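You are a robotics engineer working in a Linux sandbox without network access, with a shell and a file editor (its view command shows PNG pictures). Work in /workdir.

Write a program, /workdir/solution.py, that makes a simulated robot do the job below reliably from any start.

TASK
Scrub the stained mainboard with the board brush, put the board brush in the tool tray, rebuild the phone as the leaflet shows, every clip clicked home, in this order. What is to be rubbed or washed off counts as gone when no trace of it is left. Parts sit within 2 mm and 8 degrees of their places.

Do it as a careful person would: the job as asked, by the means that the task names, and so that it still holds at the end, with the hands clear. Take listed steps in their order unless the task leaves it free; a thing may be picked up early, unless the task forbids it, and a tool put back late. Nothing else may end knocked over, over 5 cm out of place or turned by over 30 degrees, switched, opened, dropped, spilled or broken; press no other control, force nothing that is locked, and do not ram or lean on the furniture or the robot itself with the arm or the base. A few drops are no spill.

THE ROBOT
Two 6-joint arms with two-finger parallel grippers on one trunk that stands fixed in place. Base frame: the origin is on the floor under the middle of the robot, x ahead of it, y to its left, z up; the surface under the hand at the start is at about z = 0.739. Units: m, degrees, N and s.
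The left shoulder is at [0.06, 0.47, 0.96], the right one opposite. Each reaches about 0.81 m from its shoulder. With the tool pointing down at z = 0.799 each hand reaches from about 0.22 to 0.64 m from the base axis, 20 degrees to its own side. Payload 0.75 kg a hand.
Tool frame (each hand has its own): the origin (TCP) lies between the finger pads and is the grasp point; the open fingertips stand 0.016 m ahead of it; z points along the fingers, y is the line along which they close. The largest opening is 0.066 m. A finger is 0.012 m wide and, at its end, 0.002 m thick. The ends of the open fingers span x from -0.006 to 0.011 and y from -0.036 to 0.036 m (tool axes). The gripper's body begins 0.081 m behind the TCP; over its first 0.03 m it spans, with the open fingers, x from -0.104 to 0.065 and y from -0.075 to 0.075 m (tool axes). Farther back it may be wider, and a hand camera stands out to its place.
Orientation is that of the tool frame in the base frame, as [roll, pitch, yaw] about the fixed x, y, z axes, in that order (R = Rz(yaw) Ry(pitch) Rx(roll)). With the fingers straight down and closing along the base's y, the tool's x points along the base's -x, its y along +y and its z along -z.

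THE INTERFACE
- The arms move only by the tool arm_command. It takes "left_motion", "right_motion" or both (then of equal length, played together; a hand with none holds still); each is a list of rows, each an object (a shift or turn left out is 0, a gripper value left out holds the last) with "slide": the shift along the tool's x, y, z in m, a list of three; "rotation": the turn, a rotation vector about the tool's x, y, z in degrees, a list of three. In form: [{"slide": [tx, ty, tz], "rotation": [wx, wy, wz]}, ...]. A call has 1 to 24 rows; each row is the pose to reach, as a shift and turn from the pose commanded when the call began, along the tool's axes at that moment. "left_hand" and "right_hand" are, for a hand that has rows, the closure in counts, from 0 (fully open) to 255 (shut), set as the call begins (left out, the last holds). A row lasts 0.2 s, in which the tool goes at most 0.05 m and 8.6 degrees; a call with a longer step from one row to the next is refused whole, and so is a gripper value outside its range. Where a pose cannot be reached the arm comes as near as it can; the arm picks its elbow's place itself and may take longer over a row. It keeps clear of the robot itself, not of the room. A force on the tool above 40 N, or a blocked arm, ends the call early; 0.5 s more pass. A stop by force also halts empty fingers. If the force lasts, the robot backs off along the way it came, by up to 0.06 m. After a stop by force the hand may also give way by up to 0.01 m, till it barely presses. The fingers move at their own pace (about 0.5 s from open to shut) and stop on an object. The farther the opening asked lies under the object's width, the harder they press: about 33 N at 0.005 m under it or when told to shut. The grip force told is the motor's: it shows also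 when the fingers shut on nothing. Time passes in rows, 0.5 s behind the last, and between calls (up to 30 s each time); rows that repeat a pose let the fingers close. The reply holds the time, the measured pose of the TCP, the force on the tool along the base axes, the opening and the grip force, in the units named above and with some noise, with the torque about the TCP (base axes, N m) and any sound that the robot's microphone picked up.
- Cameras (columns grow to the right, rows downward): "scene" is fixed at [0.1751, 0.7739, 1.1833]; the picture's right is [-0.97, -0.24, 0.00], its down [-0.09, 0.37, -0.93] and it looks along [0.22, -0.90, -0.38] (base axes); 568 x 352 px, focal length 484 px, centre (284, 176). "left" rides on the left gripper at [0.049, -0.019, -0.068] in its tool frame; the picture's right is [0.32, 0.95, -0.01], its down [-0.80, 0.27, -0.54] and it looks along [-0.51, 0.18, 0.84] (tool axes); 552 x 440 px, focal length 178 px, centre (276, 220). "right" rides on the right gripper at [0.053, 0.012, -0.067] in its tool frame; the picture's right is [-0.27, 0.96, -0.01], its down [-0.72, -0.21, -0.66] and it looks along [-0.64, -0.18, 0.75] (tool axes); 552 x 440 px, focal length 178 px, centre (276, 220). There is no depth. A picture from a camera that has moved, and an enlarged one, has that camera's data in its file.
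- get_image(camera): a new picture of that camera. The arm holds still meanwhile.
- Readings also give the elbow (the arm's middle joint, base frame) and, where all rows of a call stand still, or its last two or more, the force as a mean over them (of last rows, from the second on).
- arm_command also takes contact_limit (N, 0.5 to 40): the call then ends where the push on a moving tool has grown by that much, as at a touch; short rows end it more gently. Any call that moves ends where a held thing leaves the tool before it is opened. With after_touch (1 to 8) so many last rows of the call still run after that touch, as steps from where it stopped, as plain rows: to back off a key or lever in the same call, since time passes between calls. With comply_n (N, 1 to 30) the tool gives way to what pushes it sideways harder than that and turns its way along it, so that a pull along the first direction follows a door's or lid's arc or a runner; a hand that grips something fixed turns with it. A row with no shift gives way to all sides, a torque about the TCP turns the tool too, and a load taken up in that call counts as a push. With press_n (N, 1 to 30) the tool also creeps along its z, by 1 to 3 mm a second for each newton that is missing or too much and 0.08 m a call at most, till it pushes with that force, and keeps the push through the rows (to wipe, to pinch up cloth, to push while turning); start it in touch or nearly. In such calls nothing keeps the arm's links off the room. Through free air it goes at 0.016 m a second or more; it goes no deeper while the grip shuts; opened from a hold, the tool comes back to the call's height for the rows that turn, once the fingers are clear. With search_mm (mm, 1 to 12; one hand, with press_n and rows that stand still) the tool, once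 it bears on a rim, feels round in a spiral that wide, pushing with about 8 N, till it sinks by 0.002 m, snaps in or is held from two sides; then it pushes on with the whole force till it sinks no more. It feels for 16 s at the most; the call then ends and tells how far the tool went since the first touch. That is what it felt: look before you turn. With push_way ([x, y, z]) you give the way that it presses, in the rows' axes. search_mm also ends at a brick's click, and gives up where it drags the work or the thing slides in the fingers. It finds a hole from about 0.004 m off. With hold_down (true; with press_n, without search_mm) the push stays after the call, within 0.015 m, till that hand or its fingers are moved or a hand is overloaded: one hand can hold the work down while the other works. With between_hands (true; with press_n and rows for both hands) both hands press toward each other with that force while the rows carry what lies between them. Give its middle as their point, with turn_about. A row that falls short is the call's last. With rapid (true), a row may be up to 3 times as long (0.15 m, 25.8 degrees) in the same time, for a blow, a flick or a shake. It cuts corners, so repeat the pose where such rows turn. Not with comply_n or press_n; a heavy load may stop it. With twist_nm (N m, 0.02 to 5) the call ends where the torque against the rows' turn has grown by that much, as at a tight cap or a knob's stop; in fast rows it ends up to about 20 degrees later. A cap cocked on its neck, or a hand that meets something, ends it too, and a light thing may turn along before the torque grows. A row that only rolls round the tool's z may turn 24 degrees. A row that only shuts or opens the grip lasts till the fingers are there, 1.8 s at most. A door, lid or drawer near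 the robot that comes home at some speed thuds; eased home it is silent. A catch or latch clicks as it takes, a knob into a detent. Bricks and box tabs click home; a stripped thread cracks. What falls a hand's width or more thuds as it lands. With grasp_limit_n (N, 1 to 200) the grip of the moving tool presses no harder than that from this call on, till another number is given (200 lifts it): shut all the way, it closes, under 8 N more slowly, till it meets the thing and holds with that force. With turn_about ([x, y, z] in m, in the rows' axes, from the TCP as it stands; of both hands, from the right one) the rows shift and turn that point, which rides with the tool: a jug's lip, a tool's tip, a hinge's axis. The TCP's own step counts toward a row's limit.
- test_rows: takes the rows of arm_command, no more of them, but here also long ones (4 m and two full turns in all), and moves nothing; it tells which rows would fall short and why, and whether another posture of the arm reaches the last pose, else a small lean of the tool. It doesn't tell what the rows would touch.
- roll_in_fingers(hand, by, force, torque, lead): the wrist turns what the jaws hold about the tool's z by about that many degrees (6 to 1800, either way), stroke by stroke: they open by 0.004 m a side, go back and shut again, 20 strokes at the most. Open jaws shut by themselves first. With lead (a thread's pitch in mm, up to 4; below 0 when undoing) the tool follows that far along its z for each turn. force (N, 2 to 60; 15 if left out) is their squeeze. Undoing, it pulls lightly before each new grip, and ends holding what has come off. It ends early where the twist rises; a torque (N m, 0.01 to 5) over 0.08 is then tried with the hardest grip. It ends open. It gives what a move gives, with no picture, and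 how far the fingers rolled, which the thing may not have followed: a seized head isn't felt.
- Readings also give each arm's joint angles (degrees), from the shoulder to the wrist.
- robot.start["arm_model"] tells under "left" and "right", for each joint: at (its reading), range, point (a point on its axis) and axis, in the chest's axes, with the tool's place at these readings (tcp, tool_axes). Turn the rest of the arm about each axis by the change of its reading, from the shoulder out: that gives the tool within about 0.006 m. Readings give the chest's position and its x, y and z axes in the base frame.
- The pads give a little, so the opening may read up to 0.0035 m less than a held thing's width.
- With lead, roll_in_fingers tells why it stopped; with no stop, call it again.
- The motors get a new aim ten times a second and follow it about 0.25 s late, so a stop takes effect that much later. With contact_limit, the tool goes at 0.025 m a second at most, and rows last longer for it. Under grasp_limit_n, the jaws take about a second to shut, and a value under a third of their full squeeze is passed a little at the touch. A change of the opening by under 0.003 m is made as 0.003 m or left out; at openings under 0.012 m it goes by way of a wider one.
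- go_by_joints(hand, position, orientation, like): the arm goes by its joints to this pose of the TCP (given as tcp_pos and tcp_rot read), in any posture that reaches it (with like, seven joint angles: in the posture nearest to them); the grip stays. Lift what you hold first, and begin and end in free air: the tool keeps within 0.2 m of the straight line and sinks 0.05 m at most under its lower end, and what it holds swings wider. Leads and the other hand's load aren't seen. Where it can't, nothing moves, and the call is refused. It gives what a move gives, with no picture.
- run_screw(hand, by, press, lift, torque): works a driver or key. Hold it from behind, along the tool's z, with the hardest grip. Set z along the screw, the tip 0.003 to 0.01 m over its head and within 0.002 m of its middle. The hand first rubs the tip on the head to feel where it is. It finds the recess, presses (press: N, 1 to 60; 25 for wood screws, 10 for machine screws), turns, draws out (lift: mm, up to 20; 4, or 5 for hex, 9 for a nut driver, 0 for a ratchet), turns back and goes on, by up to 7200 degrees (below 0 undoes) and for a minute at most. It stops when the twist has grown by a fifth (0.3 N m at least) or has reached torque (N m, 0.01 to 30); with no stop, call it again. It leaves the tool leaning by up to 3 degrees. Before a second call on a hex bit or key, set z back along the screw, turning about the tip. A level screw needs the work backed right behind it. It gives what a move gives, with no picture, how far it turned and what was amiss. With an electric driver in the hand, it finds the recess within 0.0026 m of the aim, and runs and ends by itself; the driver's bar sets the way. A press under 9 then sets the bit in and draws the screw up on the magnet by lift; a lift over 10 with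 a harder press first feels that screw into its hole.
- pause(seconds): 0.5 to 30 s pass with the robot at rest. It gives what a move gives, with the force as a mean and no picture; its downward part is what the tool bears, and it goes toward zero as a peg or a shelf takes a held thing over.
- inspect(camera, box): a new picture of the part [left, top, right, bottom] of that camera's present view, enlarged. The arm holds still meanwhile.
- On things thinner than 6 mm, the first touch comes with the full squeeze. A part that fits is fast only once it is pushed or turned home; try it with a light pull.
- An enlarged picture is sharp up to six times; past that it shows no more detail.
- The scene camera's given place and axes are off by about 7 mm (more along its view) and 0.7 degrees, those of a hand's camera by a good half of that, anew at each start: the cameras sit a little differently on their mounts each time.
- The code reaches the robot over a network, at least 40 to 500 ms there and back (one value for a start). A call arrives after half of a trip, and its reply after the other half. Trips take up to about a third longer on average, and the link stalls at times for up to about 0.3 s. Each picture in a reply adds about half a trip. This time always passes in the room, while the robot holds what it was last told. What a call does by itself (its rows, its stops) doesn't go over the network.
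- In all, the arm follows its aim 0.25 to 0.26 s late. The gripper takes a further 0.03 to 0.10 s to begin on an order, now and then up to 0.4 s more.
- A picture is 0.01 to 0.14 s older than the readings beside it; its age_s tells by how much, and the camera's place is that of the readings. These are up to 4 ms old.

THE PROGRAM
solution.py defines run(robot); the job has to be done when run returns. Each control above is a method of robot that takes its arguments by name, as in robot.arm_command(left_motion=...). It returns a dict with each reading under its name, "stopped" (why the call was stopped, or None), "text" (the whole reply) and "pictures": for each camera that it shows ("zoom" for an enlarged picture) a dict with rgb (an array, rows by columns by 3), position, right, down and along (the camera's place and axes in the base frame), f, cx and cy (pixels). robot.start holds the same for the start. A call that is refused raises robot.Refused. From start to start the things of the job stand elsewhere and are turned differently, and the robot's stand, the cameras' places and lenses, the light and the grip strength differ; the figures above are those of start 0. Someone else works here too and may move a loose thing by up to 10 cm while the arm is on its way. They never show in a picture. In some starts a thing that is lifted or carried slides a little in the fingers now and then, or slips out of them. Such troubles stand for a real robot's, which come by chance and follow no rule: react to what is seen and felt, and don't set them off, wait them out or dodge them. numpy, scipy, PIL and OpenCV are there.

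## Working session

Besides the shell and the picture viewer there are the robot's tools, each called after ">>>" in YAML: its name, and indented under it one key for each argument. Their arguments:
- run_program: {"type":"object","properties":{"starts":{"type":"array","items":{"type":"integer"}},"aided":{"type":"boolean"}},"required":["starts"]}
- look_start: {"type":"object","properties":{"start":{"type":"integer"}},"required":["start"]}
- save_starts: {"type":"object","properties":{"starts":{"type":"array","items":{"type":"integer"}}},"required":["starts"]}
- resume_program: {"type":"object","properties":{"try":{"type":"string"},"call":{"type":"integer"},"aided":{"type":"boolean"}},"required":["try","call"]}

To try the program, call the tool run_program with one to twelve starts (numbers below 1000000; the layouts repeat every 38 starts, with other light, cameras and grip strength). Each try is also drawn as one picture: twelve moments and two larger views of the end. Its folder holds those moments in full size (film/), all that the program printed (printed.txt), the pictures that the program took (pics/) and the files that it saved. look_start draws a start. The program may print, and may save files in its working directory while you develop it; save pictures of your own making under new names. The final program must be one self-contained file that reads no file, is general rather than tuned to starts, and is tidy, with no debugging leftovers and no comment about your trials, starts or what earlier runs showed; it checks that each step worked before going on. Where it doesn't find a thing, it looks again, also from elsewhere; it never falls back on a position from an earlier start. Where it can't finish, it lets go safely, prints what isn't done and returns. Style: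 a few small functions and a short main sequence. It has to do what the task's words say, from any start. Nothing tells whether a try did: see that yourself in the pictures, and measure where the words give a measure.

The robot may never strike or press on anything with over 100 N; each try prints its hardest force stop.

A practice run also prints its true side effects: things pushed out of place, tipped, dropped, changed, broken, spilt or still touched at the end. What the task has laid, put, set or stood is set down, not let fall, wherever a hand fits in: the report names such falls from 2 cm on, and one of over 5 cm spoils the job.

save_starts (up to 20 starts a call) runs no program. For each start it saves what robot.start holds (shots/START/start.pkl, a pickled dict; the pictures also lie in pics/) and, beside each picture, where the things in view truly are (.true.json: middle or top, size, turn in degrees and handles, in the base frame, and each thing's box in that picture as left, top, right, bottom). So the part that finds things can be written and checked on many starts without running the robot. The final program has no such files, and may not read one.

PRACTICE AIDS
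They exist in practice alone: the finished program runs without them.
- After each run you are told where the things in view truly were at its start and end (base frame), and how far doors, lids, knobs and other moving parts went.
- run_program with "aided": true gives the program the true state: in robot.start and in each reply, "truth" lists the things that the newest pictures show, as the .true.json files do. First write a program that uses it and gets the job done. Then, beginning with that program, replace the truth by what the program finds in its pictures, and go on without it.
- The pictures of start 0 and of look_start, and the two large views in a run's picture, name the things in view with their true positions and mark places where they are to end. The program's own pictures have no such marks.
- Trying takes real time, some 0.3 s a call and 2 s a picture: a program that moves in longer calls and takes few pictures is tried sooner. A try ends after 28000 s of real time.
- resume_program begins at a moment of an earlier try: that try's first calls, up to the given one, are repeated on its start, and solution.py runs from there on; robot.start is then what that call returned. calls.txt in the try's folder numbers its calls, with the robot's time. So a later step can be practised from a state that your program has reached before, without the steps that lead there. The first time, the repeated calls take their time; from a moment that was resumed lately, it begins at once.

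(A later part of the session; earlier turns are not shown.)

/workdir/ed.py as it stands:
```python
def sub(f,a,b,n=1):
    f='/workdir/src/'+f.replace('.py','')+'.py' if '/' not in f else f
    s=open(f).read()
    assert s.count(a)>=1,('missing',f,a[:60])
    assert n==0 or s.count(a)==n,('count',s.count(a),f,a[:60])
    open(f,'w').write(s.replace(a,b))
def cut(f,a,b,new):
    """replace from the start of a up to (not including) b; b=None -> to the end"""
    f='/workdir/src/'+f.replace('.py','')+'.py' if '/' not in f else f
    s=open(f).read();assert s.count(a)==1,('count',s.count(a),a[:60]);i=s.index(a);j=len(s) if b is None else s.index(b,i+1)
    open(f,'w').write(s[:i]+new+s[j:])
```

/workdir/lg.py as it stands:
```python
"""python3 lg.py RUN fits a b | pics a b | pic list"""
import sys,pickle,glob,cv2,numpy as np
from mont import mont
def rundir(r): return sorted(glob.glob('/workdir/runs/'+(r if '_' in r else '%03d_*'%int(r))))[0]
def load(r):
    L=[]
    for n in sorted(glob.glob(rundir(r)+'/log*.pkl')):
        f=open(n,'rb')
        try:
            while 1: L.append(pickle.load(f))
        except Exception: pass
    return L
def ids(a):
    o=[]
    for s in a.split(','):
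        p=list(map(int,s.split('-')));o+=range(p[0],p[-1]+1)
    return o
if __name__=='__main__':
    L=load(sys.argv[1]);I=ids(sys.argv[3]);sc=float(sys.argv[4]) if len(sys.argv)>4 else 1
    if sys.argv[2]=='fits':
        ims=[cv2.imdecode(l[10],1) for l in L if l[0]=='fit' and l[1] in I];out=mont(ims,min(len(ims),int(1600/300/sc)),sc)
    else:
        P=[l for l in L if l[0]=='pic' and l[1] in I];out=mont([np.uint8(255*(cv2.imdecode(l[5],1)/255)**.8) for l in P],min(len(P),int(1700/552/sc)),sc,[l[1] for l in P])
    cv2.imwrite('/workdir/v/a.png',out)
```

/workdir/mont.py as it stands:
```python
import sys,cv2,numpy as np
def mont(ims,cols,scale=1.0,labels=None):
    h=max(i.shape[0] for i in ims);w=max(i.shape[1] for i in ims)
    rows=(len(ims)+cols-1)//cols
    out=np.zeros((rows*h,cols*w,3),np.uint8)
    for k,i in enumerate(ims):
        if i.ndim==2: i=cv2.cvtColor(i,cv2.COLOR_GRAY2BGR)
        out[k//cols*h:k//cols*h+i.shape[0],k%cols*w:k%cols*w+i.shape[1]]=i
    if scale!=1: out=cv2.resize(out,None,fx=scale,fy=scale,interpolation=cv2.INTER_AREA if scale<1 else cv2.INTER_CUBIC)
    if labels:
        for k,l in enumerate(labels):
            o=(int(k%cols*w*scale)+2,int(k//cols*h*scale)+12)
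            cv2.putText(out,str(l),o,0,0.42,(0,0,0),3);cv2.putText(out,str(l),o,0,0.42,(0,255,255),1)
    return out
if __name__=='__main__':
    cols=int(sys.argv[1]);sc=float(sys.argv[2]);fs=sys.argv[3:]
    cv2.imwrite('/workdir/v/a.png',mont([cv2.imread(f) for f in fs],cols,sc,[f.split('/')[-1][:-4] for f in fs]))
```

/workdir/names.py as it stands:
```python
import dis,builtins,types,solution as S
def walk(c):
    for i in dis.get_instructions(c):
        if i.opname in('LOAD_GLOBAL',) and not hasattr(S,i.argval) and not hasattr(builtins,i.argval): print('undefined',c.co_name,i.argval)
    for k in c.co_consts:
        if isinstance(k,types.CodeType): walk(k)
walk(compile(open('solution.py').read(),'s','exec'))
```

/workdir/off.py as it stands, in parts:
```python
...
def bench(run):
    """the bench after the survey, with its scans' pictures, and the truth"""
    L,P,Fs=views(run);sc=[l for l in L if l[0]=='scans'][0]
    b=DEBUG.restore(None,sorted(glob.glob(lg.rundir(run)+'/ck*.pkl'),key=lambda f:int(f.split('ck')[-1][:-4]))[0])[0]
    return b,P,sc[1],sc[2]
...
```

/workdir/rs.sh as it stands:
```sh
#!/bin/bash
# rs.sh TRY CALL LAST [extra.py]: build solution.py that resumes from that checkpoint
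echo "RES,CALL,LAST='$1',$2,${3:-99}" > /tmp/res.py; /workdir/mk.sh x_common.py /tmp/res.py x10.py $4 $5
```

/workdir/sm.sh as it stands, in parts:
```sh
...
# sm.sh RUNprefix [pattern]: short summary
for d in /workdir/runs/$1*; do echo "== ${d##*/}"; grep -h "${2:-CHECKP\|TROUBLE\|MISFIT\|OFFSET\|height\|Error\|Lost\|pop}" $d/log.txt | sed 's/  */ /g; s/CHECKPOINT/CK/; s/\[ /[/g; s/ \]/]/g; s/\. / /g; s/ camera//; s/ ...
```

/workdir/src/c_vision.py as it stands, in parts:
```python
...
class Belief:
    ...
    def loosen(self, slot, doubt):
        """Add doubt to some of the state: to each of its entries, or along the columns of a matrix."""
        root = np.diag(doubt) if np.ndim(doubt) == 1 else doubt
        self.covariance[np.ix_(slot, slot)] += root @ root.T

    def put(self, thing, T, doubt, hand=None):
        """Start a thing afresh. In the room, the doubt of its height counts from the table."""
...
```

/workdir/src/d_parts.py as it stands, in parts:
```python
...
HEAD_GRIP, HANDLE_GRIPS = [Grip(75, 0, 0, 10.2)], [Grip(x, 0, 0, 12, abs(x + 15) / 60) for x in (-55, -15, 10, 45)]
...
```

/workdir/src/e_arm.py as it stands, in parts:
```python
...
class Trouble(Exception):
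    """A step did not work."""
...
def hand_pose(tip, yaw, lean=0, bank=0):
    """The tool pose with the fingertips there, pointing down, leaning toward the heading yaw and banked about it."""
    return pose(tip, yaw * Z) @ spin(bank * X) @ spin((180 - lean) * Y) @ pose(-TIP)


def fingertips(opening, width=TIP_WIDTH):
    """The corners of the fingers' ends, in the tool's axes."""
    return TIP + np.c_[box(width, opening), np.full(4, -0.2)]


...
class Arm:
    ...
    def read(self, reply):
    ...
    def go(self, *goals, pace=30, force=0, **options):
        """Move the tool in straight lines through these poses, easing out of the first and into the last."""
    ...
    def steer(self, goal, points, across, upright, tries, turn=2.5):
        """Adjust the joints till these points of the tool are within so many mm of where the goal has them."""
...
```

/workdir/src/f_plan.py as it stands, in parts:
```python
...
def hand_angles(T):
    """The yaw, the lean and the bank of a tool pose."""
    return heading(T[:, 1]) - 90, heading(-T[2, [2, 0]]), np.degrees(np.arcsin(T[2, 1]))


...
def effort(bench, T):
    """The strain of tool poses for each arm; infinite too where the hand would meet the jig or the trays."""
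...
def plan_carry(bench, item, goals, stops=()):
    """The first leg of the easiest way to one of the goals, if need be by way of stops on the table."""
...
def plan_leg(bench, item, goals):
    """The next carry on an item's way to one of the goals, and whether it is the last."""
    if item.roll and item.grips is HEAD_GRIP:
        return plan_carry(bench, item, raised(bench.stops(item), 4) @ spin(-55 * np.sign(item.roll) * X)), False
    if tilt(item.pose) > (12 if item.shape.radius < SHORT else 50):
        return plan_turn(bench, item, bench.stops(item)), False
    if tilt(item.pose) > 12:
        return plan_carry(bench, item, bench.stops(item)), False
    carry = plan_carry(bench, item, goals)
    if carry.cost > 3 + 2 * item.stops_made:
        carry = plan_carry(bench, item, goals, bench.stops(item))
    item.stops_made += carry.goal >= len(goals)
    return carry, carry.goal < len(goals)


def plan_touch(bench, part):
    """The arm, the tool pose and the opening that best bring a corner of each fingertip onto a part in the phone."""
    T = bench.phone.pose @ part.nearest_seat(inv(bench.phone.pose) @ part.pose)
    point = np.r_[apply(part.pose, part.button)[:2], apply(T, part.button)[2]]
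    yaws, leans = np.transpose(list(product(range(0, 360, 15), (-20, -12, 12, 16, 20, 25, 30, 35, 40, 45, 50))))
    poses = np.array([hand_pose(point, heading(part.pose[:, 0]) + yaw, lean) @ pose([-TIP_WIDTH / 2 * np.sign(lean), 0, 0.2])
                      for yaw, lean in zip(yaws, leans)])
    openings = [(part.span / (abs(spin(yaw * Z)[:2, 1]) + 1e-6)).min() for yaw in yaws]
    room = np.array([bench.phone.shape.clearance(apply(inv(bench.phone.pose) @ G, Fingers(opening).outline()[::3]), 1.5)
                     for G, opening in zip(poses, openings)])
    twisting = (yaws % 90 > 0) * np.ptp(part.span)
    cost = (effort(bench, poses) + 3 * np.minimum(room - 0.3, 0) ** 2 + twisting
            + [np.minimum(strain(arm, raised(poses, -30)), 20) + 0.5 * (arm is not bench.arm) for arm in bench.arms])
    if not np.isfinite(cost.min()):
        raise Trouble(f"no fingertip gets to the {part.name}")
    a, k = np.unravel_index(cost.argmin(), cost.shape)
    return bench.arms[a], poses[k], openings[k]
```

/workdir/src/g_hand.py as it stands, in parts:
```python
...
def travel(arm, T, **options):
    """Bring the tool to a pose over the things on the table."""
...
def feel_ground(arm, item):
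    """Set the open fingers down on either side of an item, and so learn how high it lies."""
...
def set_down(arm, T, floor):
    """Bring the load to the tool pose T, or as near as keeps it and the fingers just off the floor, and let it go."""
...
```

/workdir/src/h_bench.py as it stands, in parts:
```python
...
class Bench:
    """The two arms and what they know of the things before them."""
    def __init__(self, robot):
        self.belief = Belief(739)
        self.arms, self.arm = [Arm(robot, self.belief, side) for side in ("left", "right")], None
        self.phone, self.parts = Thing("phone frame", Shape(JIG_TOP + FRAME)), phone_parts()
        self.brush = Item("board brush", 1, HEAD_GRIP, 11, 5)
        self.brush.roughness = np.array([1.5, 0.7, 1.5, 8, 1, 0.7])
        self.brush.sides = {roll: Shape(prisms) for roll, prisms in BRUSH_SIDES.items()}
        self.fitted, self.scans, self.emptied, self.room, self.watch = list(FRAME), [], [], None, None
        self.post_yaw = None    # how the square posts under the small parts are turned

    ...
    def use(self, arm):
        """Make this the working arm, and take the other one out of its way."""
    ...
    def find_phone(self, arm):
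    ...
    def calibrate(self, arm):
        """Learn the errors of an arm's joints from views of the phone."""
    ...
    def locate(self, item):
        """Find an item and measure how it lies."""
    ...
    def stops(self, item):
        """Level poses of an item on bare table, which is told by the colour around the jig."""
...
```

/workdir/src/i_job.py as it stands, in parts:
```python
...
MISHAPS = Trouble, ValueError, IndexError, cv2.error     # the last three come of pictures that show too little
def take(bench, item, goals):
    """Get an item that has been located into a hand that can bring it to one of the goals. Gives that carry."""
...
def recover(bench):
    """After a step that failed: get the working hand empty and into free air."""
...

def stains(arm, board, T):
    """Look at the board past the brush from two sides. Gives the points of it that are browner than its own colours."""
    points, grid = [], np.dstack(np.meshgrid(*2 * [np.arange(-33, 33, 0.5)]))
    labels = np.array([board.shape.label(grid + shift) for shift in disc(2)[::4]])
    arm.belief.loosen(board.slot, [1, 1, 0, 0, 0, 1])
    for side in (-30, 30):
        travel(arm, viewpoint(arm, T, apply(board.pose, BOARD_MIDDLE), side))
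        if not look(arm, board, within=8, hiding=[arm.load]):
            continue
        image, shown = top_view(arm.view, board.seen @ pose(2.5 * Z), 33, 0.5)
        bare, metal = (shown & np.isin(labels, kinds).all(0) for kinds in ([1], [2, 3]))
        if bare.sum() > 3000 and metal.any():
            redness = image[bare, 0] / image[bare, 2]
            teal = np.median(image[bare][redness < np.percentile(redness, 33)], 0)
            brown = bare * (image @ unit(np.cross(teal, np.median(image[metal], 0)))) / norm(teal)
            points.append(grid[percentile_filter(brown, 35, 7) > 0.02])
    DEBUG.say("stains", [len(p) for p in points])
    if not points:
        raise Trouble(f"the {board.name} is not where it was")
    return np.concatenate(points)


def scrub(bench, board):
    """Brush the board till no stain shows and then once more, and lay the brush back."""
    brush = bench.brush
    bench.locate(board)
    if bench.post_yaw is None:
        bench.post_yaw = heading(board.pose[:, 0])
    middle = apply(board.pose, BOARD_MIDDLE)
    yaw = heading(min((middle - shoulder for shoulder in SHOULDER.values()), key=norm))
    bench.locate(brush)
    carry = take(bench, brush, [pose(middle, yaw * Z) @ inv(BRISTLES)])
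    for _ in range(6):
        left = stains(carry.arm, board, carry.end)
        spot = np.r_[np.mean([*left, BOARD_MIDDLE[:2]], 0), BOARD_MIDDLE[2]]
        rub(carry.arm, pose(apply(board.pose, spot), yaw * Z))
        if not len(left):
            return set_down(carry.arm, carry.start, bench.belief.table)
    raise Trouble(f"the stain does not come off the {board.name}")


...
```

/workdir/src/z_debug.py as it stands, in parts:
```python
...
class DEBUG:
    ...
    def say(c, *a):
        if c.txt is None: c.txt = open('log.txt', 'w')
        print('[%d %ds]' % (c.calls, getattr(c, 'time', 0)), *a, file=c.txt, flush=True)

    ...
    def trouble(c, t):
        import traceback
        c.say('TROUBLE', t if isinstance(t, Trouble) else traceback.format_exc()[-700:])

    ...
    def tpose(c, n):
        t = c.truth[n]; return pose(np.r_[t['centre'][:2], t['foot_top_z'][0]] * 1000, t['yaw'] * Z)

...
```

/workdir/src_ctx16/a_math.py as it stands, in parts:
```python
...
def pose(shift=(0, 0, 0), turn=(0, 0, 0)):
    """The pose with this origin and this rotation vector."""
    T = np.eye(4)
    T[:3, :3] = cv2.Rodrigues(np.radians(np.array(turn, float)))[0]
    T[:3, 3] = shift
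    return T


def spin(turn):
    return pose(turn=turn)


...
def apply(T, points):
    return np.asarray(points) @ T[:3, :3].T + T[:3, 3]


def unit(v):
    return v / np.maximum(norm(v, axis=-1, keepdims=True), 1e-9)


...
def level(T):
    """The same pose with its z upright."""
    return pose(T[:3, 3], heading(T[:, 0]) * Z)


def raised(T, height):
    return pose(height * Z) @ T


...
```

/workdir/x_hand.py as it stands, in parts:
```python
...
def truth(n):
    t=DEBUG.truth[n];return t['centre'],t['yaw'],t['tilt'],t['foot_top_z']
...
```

```bash
cd /workdir; grep -a "INSPECT.*board brush" runs/0[34]*/log.txt | grep -a true | awk '{t=$(NF-1); if (t>8) print}' | sed 's/  */ /g; s/^runs.//; s/.log.txt//; s/INSPECT//; s/board brush//; s/like/n/' | awk '$0~/score 1/' | cut -c1-140 | head -50
```

```text
031_start36:[498 463s]  40  h280 score 1.26 n 0.59 [580.4 81.9 30.7] off 6 tilt 169 yaw -44 true [587. 78.] 173 -45.0
031_start36:[504 473s]  41  h134 score 1.02 n 0.65 [552.5 130.3 112. ] off 54 tilt 136 yaw -49 true [587. 78.] 173 -45.0
031_start36:[542 530s]  44  h280 score 1.26 n 0.59 [580.1 81.9 31. ] off 6 tilt 169 yaw -44 true [587. 78.] 173 -45.0
031_start36:[561 559s]  46  h280 score 1.26 n 0.58 [580.2 81.4 30.4] off 10 tilt 169 yaw -44 true [587. 78.] 173 -45.0
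031_start36:[567 570s]  47  h134 score 1.02 n 0.65 [549.9 132.5 112.6] off 58 tilt 138 yaw -49 true [587. 78.] 173 -45.0
031_start36:[677 689s]  52  h134 score 1.06 n 0.66 [565.3 112.8 83.1] off 45 tilt 148 yaw -48 true [587. 78.] 173 -45.0
031_start36:[792 802s]  55  h280 score 1.27 n 0.59 [579.9 81.6 30.7] off 7 tilt 169 yaw -44 true [587. 78.] 173 -45.0
031_start36:[816 846s]  59  h134 score 1.06 n 0.66 [562. 115.6 86.1] off 43 tilt 146 yaw -48 true [587. 78.] 173 -45.0
031_start36:[982 1038s]  67  h280 score 1.26 n 0.59 [580.5 81.6 30.5] off 6 tilt 169 yaw -44 true [587. 78.] 173 -45.0
031_start36:[1039 1124s]  72  h280 score 1.26 n 0.58 [579.7 82. 30.5] off 10 tilt 168 yaw -44 true [587. 78.] 173 -45.0
031_start36:[1159 1252s]  77  h280 score 1.25 n 0.6 [580.1 81.9 30.3] off 6 tilt 169 yaw -44 true [587. 78.] 173 -45.0
031_start36:[1216 1337s]  82  h280 score 1.04 n 0.59 [582.9 74.8 31.4] off 17 tilt 162 yaw -44 true [587. 78.] 173 -45.0
031_start36:[1222 1348s]  83  h134 score 1.04 n 0.65 [553.9 129.2 110.8] off 61 tilt 138 yaw -49 true [587. 78.] 173 -45.0
031_start36:[1336 1464s]  87  h280 score 1.26 n 0.59 [580.2 81.6 30.7] off 6 tilt 169 yaw -44 true [587. 78.] 173 -45.0
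031_start36:[1386 1541s]  92  h134 score 1.04 n 0.66 [562.8 115.1 84.4] off 44 tilt 147 yaw -48 true [587. 78.] 173 -45.0
031_start36:[1557 1742s]  101  h280 score 1.27 n 0.59 [580.3 81.8 30.8] off 5 tilt 169 yaw -44 true [587. 78.] 173 -45.0
031_start36:[1696 1899s]  108  h280 score 1.25 n 0.59 [580.4 81.7 30.5] off 6 tilt 169 yaw -44 true [587. 78.] 173 -45.0
031_start36:[1703 1909s]  109  h134 score 1.03 n 0.65 [558.5 119. 89.9] off 42 tilt 145 yaw -48 true [587. 78.] 173 -45.0
040_start79:[287 456s]  36  h134 score 1.09 n 0.58 [347. 64.1 -6.3] off 4 tilt 33 yaw -94 true [345. 64.] 90 -94.0
040_start79:[300 473s]  37  h280 score 1.05 n 0.58 [341.1 69.2 -8. ] off 5 tilt 4 yaw -97 true [345. 64.] 90 -94.0
040_start79:[306 484s]  38  h134 score 1.03 n 0.52 [347.3 63.9 -6.7] off 7 tilt 33 yaw -95 true [345. 64.] 90 -94.0
040_start79:[325 517s]  40  h280 score 1.05 n 0.54 [347.9 67.1 -3.4] off 8 tilt 33 yaw -94 true [345. 64.] 90 -94.0
040_start79:[331 528s]  41  h134 score 1.04 n 0.53 [347.4 65.3 -5.8] off 5 tilt 33 yaw -95 true [345. 64.] 90 -94.0
040_start79:[433 649s]  43  h280 score 1.07 n 0.54 [347.3 64.2 -4.3] off 7 tilt 34 yaw -94 true [345. 64.] 90 -94.0
040_start79:[439 659s]  44  h134 score 1.03 n 0.53 [347.1 66.1 -7.8] off 6 tilt 34 yaw -95 true [345. 64.] 90 -94.0
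040_start79:[571 837s]  51  h280 score 1.04 n 0.58 [337.6 65. -8.3] off 2 tilt 13 yaw -98 true [345. 64.] 90 -94.0
040_start87:[331 480s]  43  h134 score 1.06 n 0.54 [397.8 139.2 -12.3] off 29 tilt 7 yaw -92 true [401. 139.] 90 -87.0
040_start87:[344 496s]  44  h280 score 1.06 n 0.56 [396.5 139.7 -9.5] off 5 tilt 7 yaw -92 true [401. 139.] 90 -87.0
040_start87:[363 526s]  46  h280 score 1.06 n 0.56 [407.5 139.4 -6.4] off 11 tilt 42 yaw -88 true [401. 139.] 90 -87.0
040_start87:[369 536s]  47  h134 score 1.05 n 0.55 [400.7 137. -16.1] off 1 tilt 15 yaw -90 true [401. 139.] 90 -87.0
040_start87:[471 643s]  49  h280 score 1.04 n 0.56 [397.8 140.1 -9.1] off 5 tilt 2 yaw -92 true [401. 139.] 90 -87.0
040_start87:[477 654s]  50  h280 score 1.02 n 0.52 [407.8 142.2 -8.7] off 31 tilt 40 yaw -87 true [401. 139.] 90 -87.0
040_start87:[603 807s]  56  h280 score 1.05 n 0.55 [404.5 136.4 -0.2] off 11 tilt 35 yaw -89 true [401. 139.] 90 -87.0
040_start87:[609 817s]  57  h134 score 1.07 n 0.58 [400.8 138. -16.6] off 3 tilt 16 yaw -90 true [401. 139.] 90 -87.0
040_start89:[290 391s]  37  h134 score 1.11 n 0.6 [354.9 80.7 -13.4] off 14 tilt 8 yaw -73 true [348. 80.] 90 -78.0
040_start89:[303 406s]  38  h280 score 1.09 n 0.59 [353.9 82.9 -10.3] off 7 tilt 13 yaw -72 true [348. 80.] 90 -78.0
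040_start89:[325 437s]  40  h280 score 1.11 n 0.62 [351.9 79. -10.8] off 4 tilt 15 yaw -76 true [348. 80.] 90 -78.0
040_start89:[424 529s]  42  h280 score 1.12 n 0.59 [353.8 86.3 -13.3] off 10 tilt 7 yaw -73 true [348. 80.] 90 -78.0
040_start89:[433 543s]  43  h280 score 1.11 n 0.61 [351.2 80.4 -10.9] off 22 tilt 15 yaw -76 true [348. 80.] 90 -78.0
040_start89:[466 598s]  48  h280 score 1.01 n 0.59 [353.4 82.6 -9.8] off 27 tilt 11 yaw -73 true [348. 80.] 90 -78.0
040_start89:[568 696s]  50  h280 score 1.11 n 0.59 [354.8 81.9 -13.6] off 5 tilt 7 yaw -73 true [348. 80.] 90 -78.0
040_start97:[451 683s]  61  h280 score 1.23 n 0.62 [331.7 58. -5. ] off 8 tilt 15 yaw -70 true [324. 56.] 172 -70.0
040_start97:[457 693s]  62  h134 score 1.24 n 0.63 [330.5 58.1 -4.9] off 2 tilt 14 yaw -70 true [324. 56.] 172 -70.0
040_start97:[496 748s]  68  h134 score 1.24 n 0.64 [307.1 -8.6 -4.2] off 3 tilt 15 yaw -63 true [302. -10.] 172 -63.0
040_start97:[532 798s]  74  h134 score 1.23 n 0.63 [329.8 71.7 -3.9] off 4 tilt 15 yaw -55 true [325. 70.] 172 -55.0
040_start97:[558 833s]  75  h134 score 1.21 n 0.61 [328.4 69.4 -1.5] off 1 tilt 4 yaw -56 true [325. 70.] 172 -55.0
040_start97:[598 890s]  82  h134 score 1.35 n 0.68 [ 397.6 -218. -2.4] off 2 tilt 17 yaw -83 true [ 392. -218.] 172 -84.0
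040_start97:[614 911s]  83  h134 score 1.36 n 0.69 [ 397.5 -217.8 -4.4] off 3 tilt 17 yaw -83 true [ 392. -218.] 172 -84.0
040_start97:[672 983s]  89  h134 score 1.14 n 0.57 [316.6 -54.7 -12.4] off 7 tilt 12 yaw -120 true [308. -53.] 172 -121.0
040_start97:[685 999s]  90  h280 score 1.14 n 0.58 [319. -52.4 -12.8] off 7 tilt 14 yaw -120 true [308. -53.] 172 -121.0
```

```bash
cd /workdir; for f in $(grep -al "brush roll" runs/04[1-4]*/log.txt); do if grep -a "brush roll.*h134 score 1.[1-9]" $f >/dev/null; then echo "== $f"; grep -a "INSPECT.*board brush.*h134 score 1\|plan board brush\|SHUT board brush\|TROUBLE.*brush" $f | sed 's/  */ /g; s/INSPECT//; s/board brush//; s/like 2//; s/h134 score//' | grep -A2 "roll" | grep -v "^--" | cut -c1-115 | head -15; fi; done; sed -n 219,228p src/b_shapes.py
```

```text
== runs/041_start1051/log.txt
[269 390s]  35  roll 90  1.45 like 0.69 [377.6 121.1 1.5] off 33 tilt 8 yaw -57 true [381. 122.] 90 -59.0
[276 402s] plan  left STOP [-57. -5. 0.] [-87. -5. -55.] 12 cost 2.8
[297 436s] SHUT  8.9 of 12.0
[310 458s]  41  roll 180  1.34 like 0.62 [276. 110.6 0.1] off 22 tilt 7 yaw -86 true [276. 109.] 142 -88.0
[317 470s] plan  left STOP [-86. -5. 0.] [-86. -5. -55.] 12 cost 2.8
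[339 504s] SHUT  11.5 of 12.0
[352 526s]  47  roll 180  1.38 like 0.58 [289.3 111.2 0.2] off 1 tilt 4 yaw -83 true [291. 110.] 172 -84.0
[359 538s] plan  left STOP [-83. 0. 0.] [-88. 0. -55.] 12 cost 2.8
[380 572s] SHUT  12.6 of 12.0
[393 594s]  53  roll 180  1.36 like 0.57 [292. 100.6 -0.1] off 5 tilt 4 yaw -87 true [293. 100.] 172 -88.0
[400 606s] plan  left STOP [-87. 0. 0.] [-84. 0. -55.] 12 cost 2.8
[420 637s] SHUT  12.6 of 12.0
[433 660s]  59  roll 180  1.34 like 0.6 [313.3 113.6 -0. ] off 6 tilt 3 yaw -83 true [315. 113.] 172 -83.0
[440 671s] plan  left STOP [-83. -5. 0.] [-84. -5. -55.] 12 cost 2.8
[461 706s] SHUT  12.6 of 12.0
== runs/041_start1053/log.txt
[307 382s]  42  roll 90  1.40 like 0.7 [342.9 42.7 2.6] off 33 tilt 6 yaw -86 true [344. 44.] 90 -87.0
== runs/043_start167/log.txt
[403 586s]  46  roll -90  1.34  [ 371. -180.7 5.8] off 6 tilt 5 yaw -75 true [ 367. -178.] 90 -76.0
[403 586s] TROUBLE the  does not lie in the tool tray
[419 607s]  47  roll -90  1.34  [ 372.1 -182.1 5.6] off 1 tilt 10 yaw -74 true [ 367. -178.] 90 -76.0
[419 607s] plan  right direct [-254. 0. 0.] [-261. 0. 0.] 12 cost 0.2
[427 621s] TROUBLE the  is not where it was
[443 640s]  49  roll -90  1.32  [ 371.9 -182. 5. ] off 1 tilt 10 yaw -75 true [ 367. -178.] 90 -76.0
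[443 640s] plan  right direct [-256. 0. 0.] [-261. 0. 0.] 12 cost 0.2
[451 653s] TROUBLE the  is not where it was
[467 672s]  51  roll -90  1.33  [ 372. -182.2 6.1] off 1 tilt 9 yaw -74 true [ 367. -178.] 90 -76.0
[467 672s] plan  right direct [-255. 0. 0.] [-261. 0. 0.] 12 cost 0.2
[489 702s] SHUT  8.8 of 12.0
[512 728s]  58  roll -90  1.42  [ 352.3 -182.2 6.2] off 2 tilt 4 yaw -85 true [ 349. -180.] 90 -85.0
}

BRUSH_PLAN = [np.r_[side, side[::-1] * [1, -1]] for side in (
    polygon(89.4, 1.5, 88, 3.3, 85, 4.8, 78, 5.8, 70, 5.8, 63, 5, 59, 3.1, 50, 3, 35, 3.4),
    polygon(35, 3.4, 20, 4.5, 12, 5.8, 4, 6.6, -12, 5.8, -30, 6.7),
    polygon(-30, 6.7, -47, 7.3, -60, 7.1, -75, 6.4, -85, 5, -89.3, 2.2))]
BRUSH_PROFILE = polygon(-89.4, 6.5, -85, 7.9, -70, 9.8, -50, 11.4, -11, 13.4, 2, 15.2, 45, 15.9, 80, 15.3, 89.4, 14,
                        89.4, 12, 85, 11, 45, 11.2, 30, 10.2, 15, 8, 3, 5.3, -12, 4.7, -50, .9, -70, -.2, -85, 0,
                        -89.4, 2) - [0, 9]
BRUSH_SIDES = {     # by how far it has rolled
```

```bash
cd /workdir; cat > /tmp/e.py <<'EOF'
import sys; sys.path.insert(0,'/workdir')
from ed import *
sub('f_plan','''    if item.roll and item.grips is HEAD_GRIP:
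        return plan_carry(bench, item, raised(bench.stops(item), 4) @ spin(-55 * np.sign(item.roll) * X)), False
''','')
sub('f_plan','def plan_touch(bench, part):','''def plan_scoop(bench, brush, opening):
    """The arm and the tool pose that set one finger aslant behind the brush, and the way in which it is to roll."""
    behind = [pose([40 if brush.roll % 180 else 76, -12 * side, 0], 90 * (1 - side) * Z) for side in (-1, 1) if brush.roll != -90 * side]
    poses = np.array([level(brush.pose) @ T @ spin(30 * X) @ pose(opening / 2 * Y) @ hand_pose(0 * Z, yaw, lean)
                      for T in behind for yaw in (0, 180) for lean in range(-20, 21, 10)])
    cost = effort(bench, poses)
    if not np.isfinite(cost.min()):
        raise Trouble(f"no finger gets behind the {brush.name}")
    a, k = np.unravel_index(cost.argmin(), cost.shape)
    return bench.arms[a], poses[k], unit(poses[k, :3, 1] * poses[k, 2, 1] * [1, 1, 0])


def plan_touch(bench, part):''')
sub('i_job','def stains(arm, board, T):','''def stand_up(bench, brush):
    """Bring the brush, which has rolled over, onto bare table, and scoop it back onto its bristles by quarter turns."""
    carry = take(bench, brush, bench.stops(brush))
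    set_down(carry.arm, carry.end, bench.belief.table)
    for _ in range(6):
        bench.locate(brush)
        if not brush.roll:
            return
        scoop(bench, brush)
    raise Trouble(f"the {brush.name} does not come to stand on its bristles")


def scoop(bench, brush, opening=45):
    arm, T, way = plan_scoop(bench, brush, opening)
    travel(bench.use(arm), raised(T, 22), opening=opening)
    arm.steer(raised(T, 20), fingertips(opening, 0), 1.5, 2, 6)
    feel_ground(arm, brush)
    arc = (0, 2), (9, 1.5), (11.5, 6), (15, 10), (20, 12.5), (24, 13.5), (18, 25)
    arm.go(*[pose(ahead * way + up * Z) @ arm.tool for ahead, up in arc], pace=2.5)


def stains(arm, board, T):''')
sub('i_job','''    bench.locate(brush)
    carry = take(bench, brush, [pose(middle''','''    bench.locate(brush)
    if brush.roll:
        stand_up(bench, brush)
    carry = take(bench, brush, [pose(middle''')
EOF
python3 /tmp/e.py; cat > x14.py <<'EOF'

def main(robot):
    t0=time.time();b=Bench(robot)
    for arm in b.arms: b.belief.loosen(arm.slot,b.belief.ARM_DOUBT)
    b.find_phone(b.use(b.arms[1]))
    for arm in b.arms[::-1]:
        b.calibrate(b.use(arm));arm.fence=b.phone.pose[1,3]-420
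    br=b.brush;b.belief.put(br,tpose('board brush'),np.ones(6));br.loose=True
    for k in range(40):
        if time.time()-t0>840: break
        try:
            b.locate(br);say('STATE',br.roll,DEBUG.truth['board brush']['tilt'])
            if k==0 or k==6:
                c=take(b,br,b.stops(br));set_down(c.arm,c.end,b.belief.table);continue
            say('SCOOP',np.round(hand_angles(plan_scoop(b,br,45)[1])));scoop(b,br)
        except MISHAPS as e: DEBUG.trouble(e);recover(b)
EOF
./rs.sh x 0 99 x14.py; python3 names.py; cat > /tmp/s.py <<'EOF'
import sys;sys.path.insert(0,'/workdir');sys.argv=['x','044_start198','zzz']
exec(open('/workdir/smoke.py').read())
for roll in (0,90,-90,180):
    b.brush.roll=roll;b.brush.shape=b.brush.sides[roll];b.locate(b.brush);a,T,w=plan_scoop(b,b.brush,45)
    print(roll,a.side,np.round(hand_angles(T)),np.round(apply(inv(b.brush.pose)@T,fingertips(45,0))[1:3],1).tolist(),w@b.brush.pose[:3,:3]);scoop(b,b.brush)
EOF
timeout 100 python3 -u /tmp/s.py
```

```text
0 left [-82.   0. -30.] [[76.0, 12.1, 0.2], [76.0, -26.9, 22.7]] [-0. -1.  0.]
90 right [-262.    0.  -30.] [[40.0, -12.1, 0.2], [40.0, 26.9, 22.7]] [0. 1. 0.]
-90 left [-82.   0. -30.] [[40.0, 12.1, 0.2], [40.0, -26.9, 22.7]] [-0. -1.  0.]
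180 left [-82.   0. -30.] [[76.0, 12.1, 0.2], [76.0, -26.9, 22.7]] [-0. -1.  0.]
```

>>> run_program:
  starts: [190,191,195,200]
  aided: true

```text
start 190: the program ran to its end; ended at 730 s after 382 calls; force stops 0; side effects: none; picture: runs/045_start190/film.png
truly, at the start (base frame, m): board brush middle [0.334, 0.058, 0.747], turned -104.0 degrees; stained mainboard middle [0.502, 0.229, 0.754], turned -98.0 degrees; tool tray top [0.283, -0.249, 0.743], turned -96.0 degrees; earpiece middle [0.599, 0.087, 0.754], turned 102.0 degrees; charging board middle [0.53, 0.153, 0.754], turned -121.0 degrees; flat battery middle [0.47, -0.299, 0.754], turned 73.0 degrees; main camera middle [0.381, 0.182, 0.742], turned 140.0 degrees; wide camera middle [0.459, 0.216, 0.746], turned -111.0 degrees; loudspeaker middle [0.468, 0.155, 0.754], turned 76.0 degrees; link ribbon middle [0.391, -0.28, 0.753], turned -104.0 degrees; board shield middle [0.387, -0.385, 0.753], turned 49.0 degrees; fingerprint sensor middle [0.463, 0.106, 0.753], turned 73.0 degrees; back cover middle [0.525, -0.374, 0.756], turned 71.0 degrees; camera bezel middle [0.451, -0.403, 0.753], turned -118.0 degrees; phone frame middle [0.477, -0.075, 0.764], turned -39.0 degrees; phone jig middle [0.477, -0.075, 0.752], turned -39.0 degrees
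truly, at the end (base frame, m): board brush middle [0.359, -0.031, 0.747], turned -110.0 degrees; stained mainboard middle [0.502, 0.229, 0.754], turned -98.0 degrees; tool tray top [0.283, -0.249, 0.743], turned -96.0 degrees; earpiece middle [0.599, 0.087, 0.754], turned 102.0 degrees; charging board middle [0.53, 0.153, 0.754], turned -121.0 degrees; flat battery middle [0.47, -0.299, 0.754], turned 73.0 degrees; main camera middle [0.381, 0.182, 0.742], turned 140.0 degrees; wide camera middle [0.459, 0.216, 0.746], turned -111.0 degrees; loudspeaker middle [0.468, 0.155, 0.754], turned 76.0 degrees; link ribbon middle [0.391, -0.28, 0.753], turned -104.0 degrees; board shield middle [0.387, -0.385, 0.753], turned 49.0 degrees; back cover middle [0.525, -0.374, 0.756], turned 71.0 degrees; camera bezel middle [0.451, -0.403, 0.753], turned -118.0 degrees; phone frame middle [0.477, -0.075, 0.764], turned -39.0 degrees; phone jig middle [0.477, -0.075, 0.752], turned -39.0 degrees; tool tray middle [0.283, -0.249, 0.749], turned -96.0 degrees

start 191: the program ran to its end; ended at 496 s after 353 calls; force stops 0; side effects: none; picture: runs/045_start191/film.png
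truly, at the start (base frame, m): board brush middle [0.291, 0.055, 0.745], turned -92.0 degrees; stained mainboard middle [0.447, 0.25, 0.752], turned -88.0 degrees; tool tray top [0.309, -0.192, 0.742], turned -97.0 degrees; earpiece middle [0.566, 0.123, 0.752], turned -88.0 degrees; coin motor middle [0.503, 0.12, 0.752], turned 96.0 degrees; charging board middle [0.486, 0.175, 0.752], turned -64.0 degrees; flat battery middle [0.477, -0.283, 0.752], turned 112.0 degrees; main camera middle [0.36, 0.1, 0.741], turned -173.0 degrees; wide camera middle [0.64, 0.282, 0.74], turned -51.0 degrees; selfie camera middle [0.564, 0.178, 0.753], turned -70.0 degrees; loudspeaker middle [0.428, 0.178, 0.753], turned -105.0 degrees; link ribbon middle [0.407, -0.31, 0.75], turned 112.0 degrees; board shield middle [0.474, -0.405, 0.75], turned 104.0 degrees; fingerprint sensor middle [0.428, 0.12, 0.751], turned -88.0 degrees; back cover middle [0.57, -0.306, 0.753], turned 100.0 degrees; camera bezel middle [0.528, -0.376, 0.751], turned 130.0 degrees
truly, at the end (base frame, m): board brush middle [0.259, 0.077, 0.74], turned -130.0 degrees; stained mainboard middle [0.447, 0.25, 0.752], turned -88.0 degrees; tool tray top [0.309, -0.192, 0.742], turned -97.0 degrees; coin motor middle [0.503, 0.12, 0.752], turned 96.0 degrees; charging board middle [0.486, 0.175, 0.752], turned -64.0 degrees; flat battery middle [0.477, -0.283, 0.752], turned 112.0 degrees; main camera middle [0.36, 0.1, 0.741], turned -173.0 degrees; loudspeaker middle [0.428, 0.178, 0.753], turned -105.0 degrees; link ribbon middle [0.407, -0.31, 0.75], turned 112.0 degrees; board shield middle [0.474, -0.405, 0.75], turned 104.0 degrees; fingerprint sensor middle [0.428, 0.12, 0.751], turned -88.0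 degrees; back cover middle [0.57, -0.306, 0.753], turned 100.0 degrees; camera bezel middle [0.528, -0.376, 0.751], turned 130.0 degrees; tool tray middle [0.309, -0.192, 0.748], turned -97.0 degrees; phone frame middle [0.497, -0.049, 0.762], turned -80.0 degrees; phone jig middle [0.497, -0.049, 0.751], turned -80.0 degrees

start 195: the program ran to its end; ended at 758 s after 379 calls; force stops 0; side effects: none; picture: runs/045_start195/film.png
truly, at the start (base frame, m): board brush middle [0.395, 0.081, 0.757], turned -105.0 degrees; stained mainboard middle [0.546, 0.259, 0.764], turned -101.0 degrees; tool tray top [0.334, -0.171, 0.753], turned -96.0 degrees; charging board middle [0.568, 0.173, 0.764], turned 56.0 degrees; flat battery middle [0.533, -0.268, 0.765], turned 70.0 degrees; main camera middle [0.437, 0.212, 0.752], turned 96.0 degrees; wide camera middle [0.335, 0.108, 0.752], turned -87.0 degrees; loudspeaker middle [0.514, 0.188, 0.764], turned -102.0 degrees; link ribbon middle [0.466, -0.242, 0.763], turned -112.0 degrees; board shield middle [0.45, -0.342, 0.763], turned -107.0 degrees; back cover middle [0.583, -0.345, 0.767], turned 61.0 degrees; camera bezel middle [0.506, -0.37, 0.764], turned 52.0 degrees; tool tray middle [0.334, -0.171, 0.758], turned -96.0 degrees; phone frame middle [0.531, -0.063, 0.773], turned -47.0 degrees; phone jig middle [0.531, -0.063, 0.762], turned -47.0 degrees; small parts tray middle [0.58, 0.201, 0.756], turned -101.0 degrees
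truly, at the end (base frame, m): board brush middle [0.417, 0.102, 0.757], turned -43.0 degrees; stained mainboard middle [0.546, 0.259, 0.764], turned -101.0 degrees; tool tray top [0.334, -0.171, 0.753], turned -96.0 degrees; charging board middle [0.568, 0.173, 0.764], turned 56.0 degrees; flat battery middle [0.533, -0.268, 0.765], turned 70.0 degrees; main camera middle [0.437, 0.212, 0.752], turned 96.0 degrees; wide camera middle [0.335, 0.108, 0.752], turned -87.0 degrees; loudspeaker middle [0.514, 0.188, 0.764], turned -102.0 degrees; link ribbon middle [0.466, -0.242, 0.763], turned -112.0 degrees; board shield middle [0.45, -0.342, 0.763], turned -107.0 degrees; fingerprint sensor middle [0.501, 0.139, 0.763], turned 91.0 degrees; back cover middle [0.583, -0.345, 0.767], turned 61.0 degrees; camera bezel middle [0.506, -0.37, 0.764], turned 52.0 degrees; phone frame middle [0.531, -0.063, 0.773], turned -47.0 degrees; phone jig middle [0.531, -0.063, 0.762], turned -47.0 degrees; small parts tray middle [0.58, 0.201, 0.756], turned -101.0 degrees

start 200: the program ran to its end; ended at 785 s after 453 calls; force stops 0; side effects: none; picture: runs/045_start200/film.png
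truly, at the start (base frame, m): board brush middle [0.33, 0.11, 0.746], turned -90.0 degrees; stained mainboard middle [0.479, 0.257, 0.753], turned -89.0 degrees; tool tray top [0.326, -0.182, 0.743], turned -95.0 degrees; charging board middle [0.52, 0.189, 0.754], turned 84.0 degrees; flat battery middle [0.505, -0.251, 0.755], turned 82.0 degrees; main camera middle [0.427, 0.386, 0.742], turned -87.0 degrees; wide camera middle [0.374, 0.054, 0.742], turned -19.0 degrees; loudspeaker middle [0.454, 0.178, 0.754], turned -72.0 degrees; link ribbon middle [0.432, -0.252, 0.754], turned -90.0 degrees; board shield middle [0.458, -0.36, 0.753], turned -69.0 degrees; fingerprint sensor middle [0.458, 0.124, 0.753], turned -119.0 degrees; back cover middle [0.577, -0.307, 0.757], turned -102.0 degrees; camera bezel middle [0.52, -0.351, 0.754], turned -100.0 degrees; tool tray middle [0.326, -0.182, 0.749], turned -95.0 degrees; phone frame middle [0.495, -0.048, 0.763], turned -80.0 degrees; phone jig middle [0.495, -0.048, 0.752], turned -80.0 degrees
truly, at the end (base frame, m): board brush middle [0.271, 0.088, 0.741], turned -138.0 degrees; stained mainboard middle [0.479, 0.257, 0.753], turned -89.0 degrees; tool tray top [0.326, -0.182, 0.743], turned -95.0 degrees; charging board middle [0.52, 0.189, 0.754], turned 84.0 degrees; flat battery middle [0.505, -0.251, 0.755], turned 82.0 degrees; wide camera middle [0.374, 0.054, 0.742], turned -19.0 degrees; loudspeaker middle [0.454, 0.178, 0.754], turned -72.0 degrees; link ribbon middle [0.432, -0.252, 0.754], turned -90.0 degrees; board shield middle [0.458, -0.36, 0.753], turned -69.0 degrees; back cover middle [0.577, -0.307, 0.757], turned -102.0 degrees; camera bezel middle [0.52, -0.351, 0.754], turned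 -100.0 degrees; tool tray middle [0.326, -0.182, 0.749], turned -95.0 degrees; phone frame middle [0.495, -0.048, 0.763], turned -80.0 degrees; phone jig middle [0.495, -0.048, 0.752], turned -80.0 degrees; screen cloth middle [0.598, 0.454, 0.76], its own corners [[0.701, 0.46, 0.745], [0.663, 0.48, 0.74], [0.514, 0.523, 0.74], [0.611, 0.35, 0.746]], 24% lying open; small parts tray middle [0.524, 0.208, 0.746], turned -89.0 degrees
```

```bash
cd /workdir; for s in 190 191 195 200; do echo "== $s"; grep -a "STATE\|SCOOP\|FEEL\|TROUBLE\|Error" runs/045_start$s/log.txt | sed 's/^\[[0-9]* [0-9]*s\] //; s/FEEL board brush \([-0-9.]*\).*/f\1/; s/  */ /g; s/SCOOP//; s/STATE/|/' | cut -c1-70 | tr '\n' ' '; echo; done
```

```text
== 190
| 0 0 TROUBLE the board brush is not where it was | 0 0  [-105. 0. -30.] f1.62 | 0 0  [-110. 0. -30.] f1.78 | 0 0  [-116. 0. -30.] f1.92 | 0 0  [-122. 0. -30.] f1.90 | 0 8  [50. 0. 30.] f1.91 | 0 8 | 0 0  [ 47. -20. -30.] f0.25 | 0 0  [ 53. -10. -30.] f1.84 | 0 0  [ 58. -10. -30.] f1.57 | 0 0  [-117. 10. 30.] f3.40 | 0 0  [-112. 10. 30.] f1.91 | 0 0  [ 74. -10. 30.] f0.71 | 0 0  [ 69. -10. 30.] f1.98 | 0 0  [-117. 10. 30.] f3.70 | 0 0  [ 69. -10. 30.] f0.29 | 0 0  [-116. 10. 30.] f3.73 
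== 191
| 0 0 | 0 0  [87. 0. 30.] f0.34 | 0 0  [81. 0. 30.] f0.65 | 0 0  [77. 0. 30.] f0.71 | 0 0  [-109. 10. -30.] f-0.43 | 0 8  [-117. 10. -30.] f2.37 | 0 8 TROUBLE the fingers do not get round the board brush | 0 8  [ 61. -10. 30.] f2.40 TROUBLE stopped in row 3 (right hand): the arm was blocked (arm near t | 0 8  [ 54. -10. 30.] f-5.34 | 0 8  [ 49. -20. 30.] f-3.18 TROUBLE stopped in row 4 (right hand): the arm was blocked (arm near t 
== 195
| 0 0 | 0 0  [ 74. 0. -30.] f1.95 | 0 0  [ 82. 0. -30.] f1.62 | 0 0  [-90. 0. 30.] f0.89 | 0 0  [-84. 0. 30.] f1.95 | 0 0  [-78. 0. 30.] f2.04 | 0 0 | 0 0  [-73. 0. 30.] f1.85 | 0 0  [-247. 0. -30.] f2.62 | 0 0  [-239. 0. -30.] f2.45 | 0 0  [-233. 0. -30.] f2.36 | 0 0  [-226. 0. -30.] f3.25 | 0 0  [-39. 0. 30.] f3.12 | 0 0  [-32. 10. -30.] f4.22 | 0 0  [-37. 10. -30.] f1.01 
== 200
| 0 0 | 0 0  [-269. 10. 30.] f2.50 | 0 0  [-94. 10. -30.] f1.23 | 0 0  [80. 0. 30.] f2.19 | 0 0  [74. 0. 30.] f1.25 | 0 0  [69. 0. 30.] f1.28 | 0 8 TROUBLE the fingers missed the board brush | 0 8  [58. 0. 30.] f3.21 | 0 8  [ 54. -10. 30.] f1.24 | 0 8  [ 51. -10. 30.] f-1.00 
```

```bash
cd /workdir; grep -a "INSPECT" runs/045_start191/log.txt | sed 's/  */ /g' | cut -c1-130 | sed -n '4,9p'; grep -a "blocked" runs/045_start191/log.txt | head -1 | cut -c1-300;  grep -a "INSPECT" runs/045_start200/log.txt | sed 's/  */ /g' | cut -c1-130 | sed -n '6,9p'; python3 - <<'EOF'
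import lg,cv2,numpy as np
from mont import mont
ims=[]
for r,ks in (('045_start191',(3,5)),('045_start200',(6,))):
    L=lg.load(r);P={l[1]:l for l in L if l[0]=='pic'};F=[l for l in L if l[0]=='fit' and l[13]=='inspect']
    for k in ks: ims.append(cv2.imdecode(P[F[k][3][0][0]][5],1))
cv2.imwrite('v/a.png',mont(ims,3,1))
EOF
```

```text
[157 214s] INSPECT 27 board brush h134 score 1.40 like 2 [269.4 69.2 0.8] off 7 tilt 2 yaw -103 true [274. 73.] 0 -104.0
[171 241s] INSPECT 28 board brush h134 score 1.36 like 2 [263.3 71.4 0.9] off 7 tilt 1 yaw -109 true [268. 74.] 0 -109.0
[189 277s] INSPECT 29 board brush h134 score 1.31 like 2 [253.7 75.6 -6. ] off 10 tilt 5 yaw -117 true [259. 77.] 8 -117.0
[204 305s] INSPECT 30 board brush h134 score 1.28 like 2 [253.8 75.5 -6.2] off 0 tilt 5 yaw -119 true [259. 77.] 8 -119.0
[296 394s] INSPECT 35 board brush h134 score 1.28 like 2 [253.9 75.2 -6.3] off 0 tilt 5 yaw -119 true [259. 77.] 8 -119.0
[318 431s] INSPECT 36 board brush h134 score 1.37 like 2 [255.1 75.1 -3.7] off 1 tilt 5 yaw -126 true [259. 77.] 8 -126.0
[309 421s]   TEXT ["stopped in row 3 (right hand): the arm was blocked (arm near the robot's body); the commanded pose is now the measured one"]
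[188 301s] INSPECT 29 board brush h134 score 1.33 like 2 [278.4 85.9 -0.4] off 8 tilt 1 yaw -111 true [281. 85.] 0 -111.0
[201 329s] INSPECT 30 board brush h134 score 1.19 like 2 [266.8 90.7 -5.2] off 13 tilt 3 yaw -121 true [269. 89.] 8 -121.0
[269 406s] INSPECT 35 board brush h134 score 1.19 like 2 [267.4 90.8 -5.4] off 1 tilt 4 yaw -121 true [269. 89.] 8 -121.0
[287 432s] INSPECT 36 board brush h280 score 1.35 like 2 [267.4 90.2 -4.5] off 2 tilt 4 yaw -121 true [269. 89.] 8 -121.0
```

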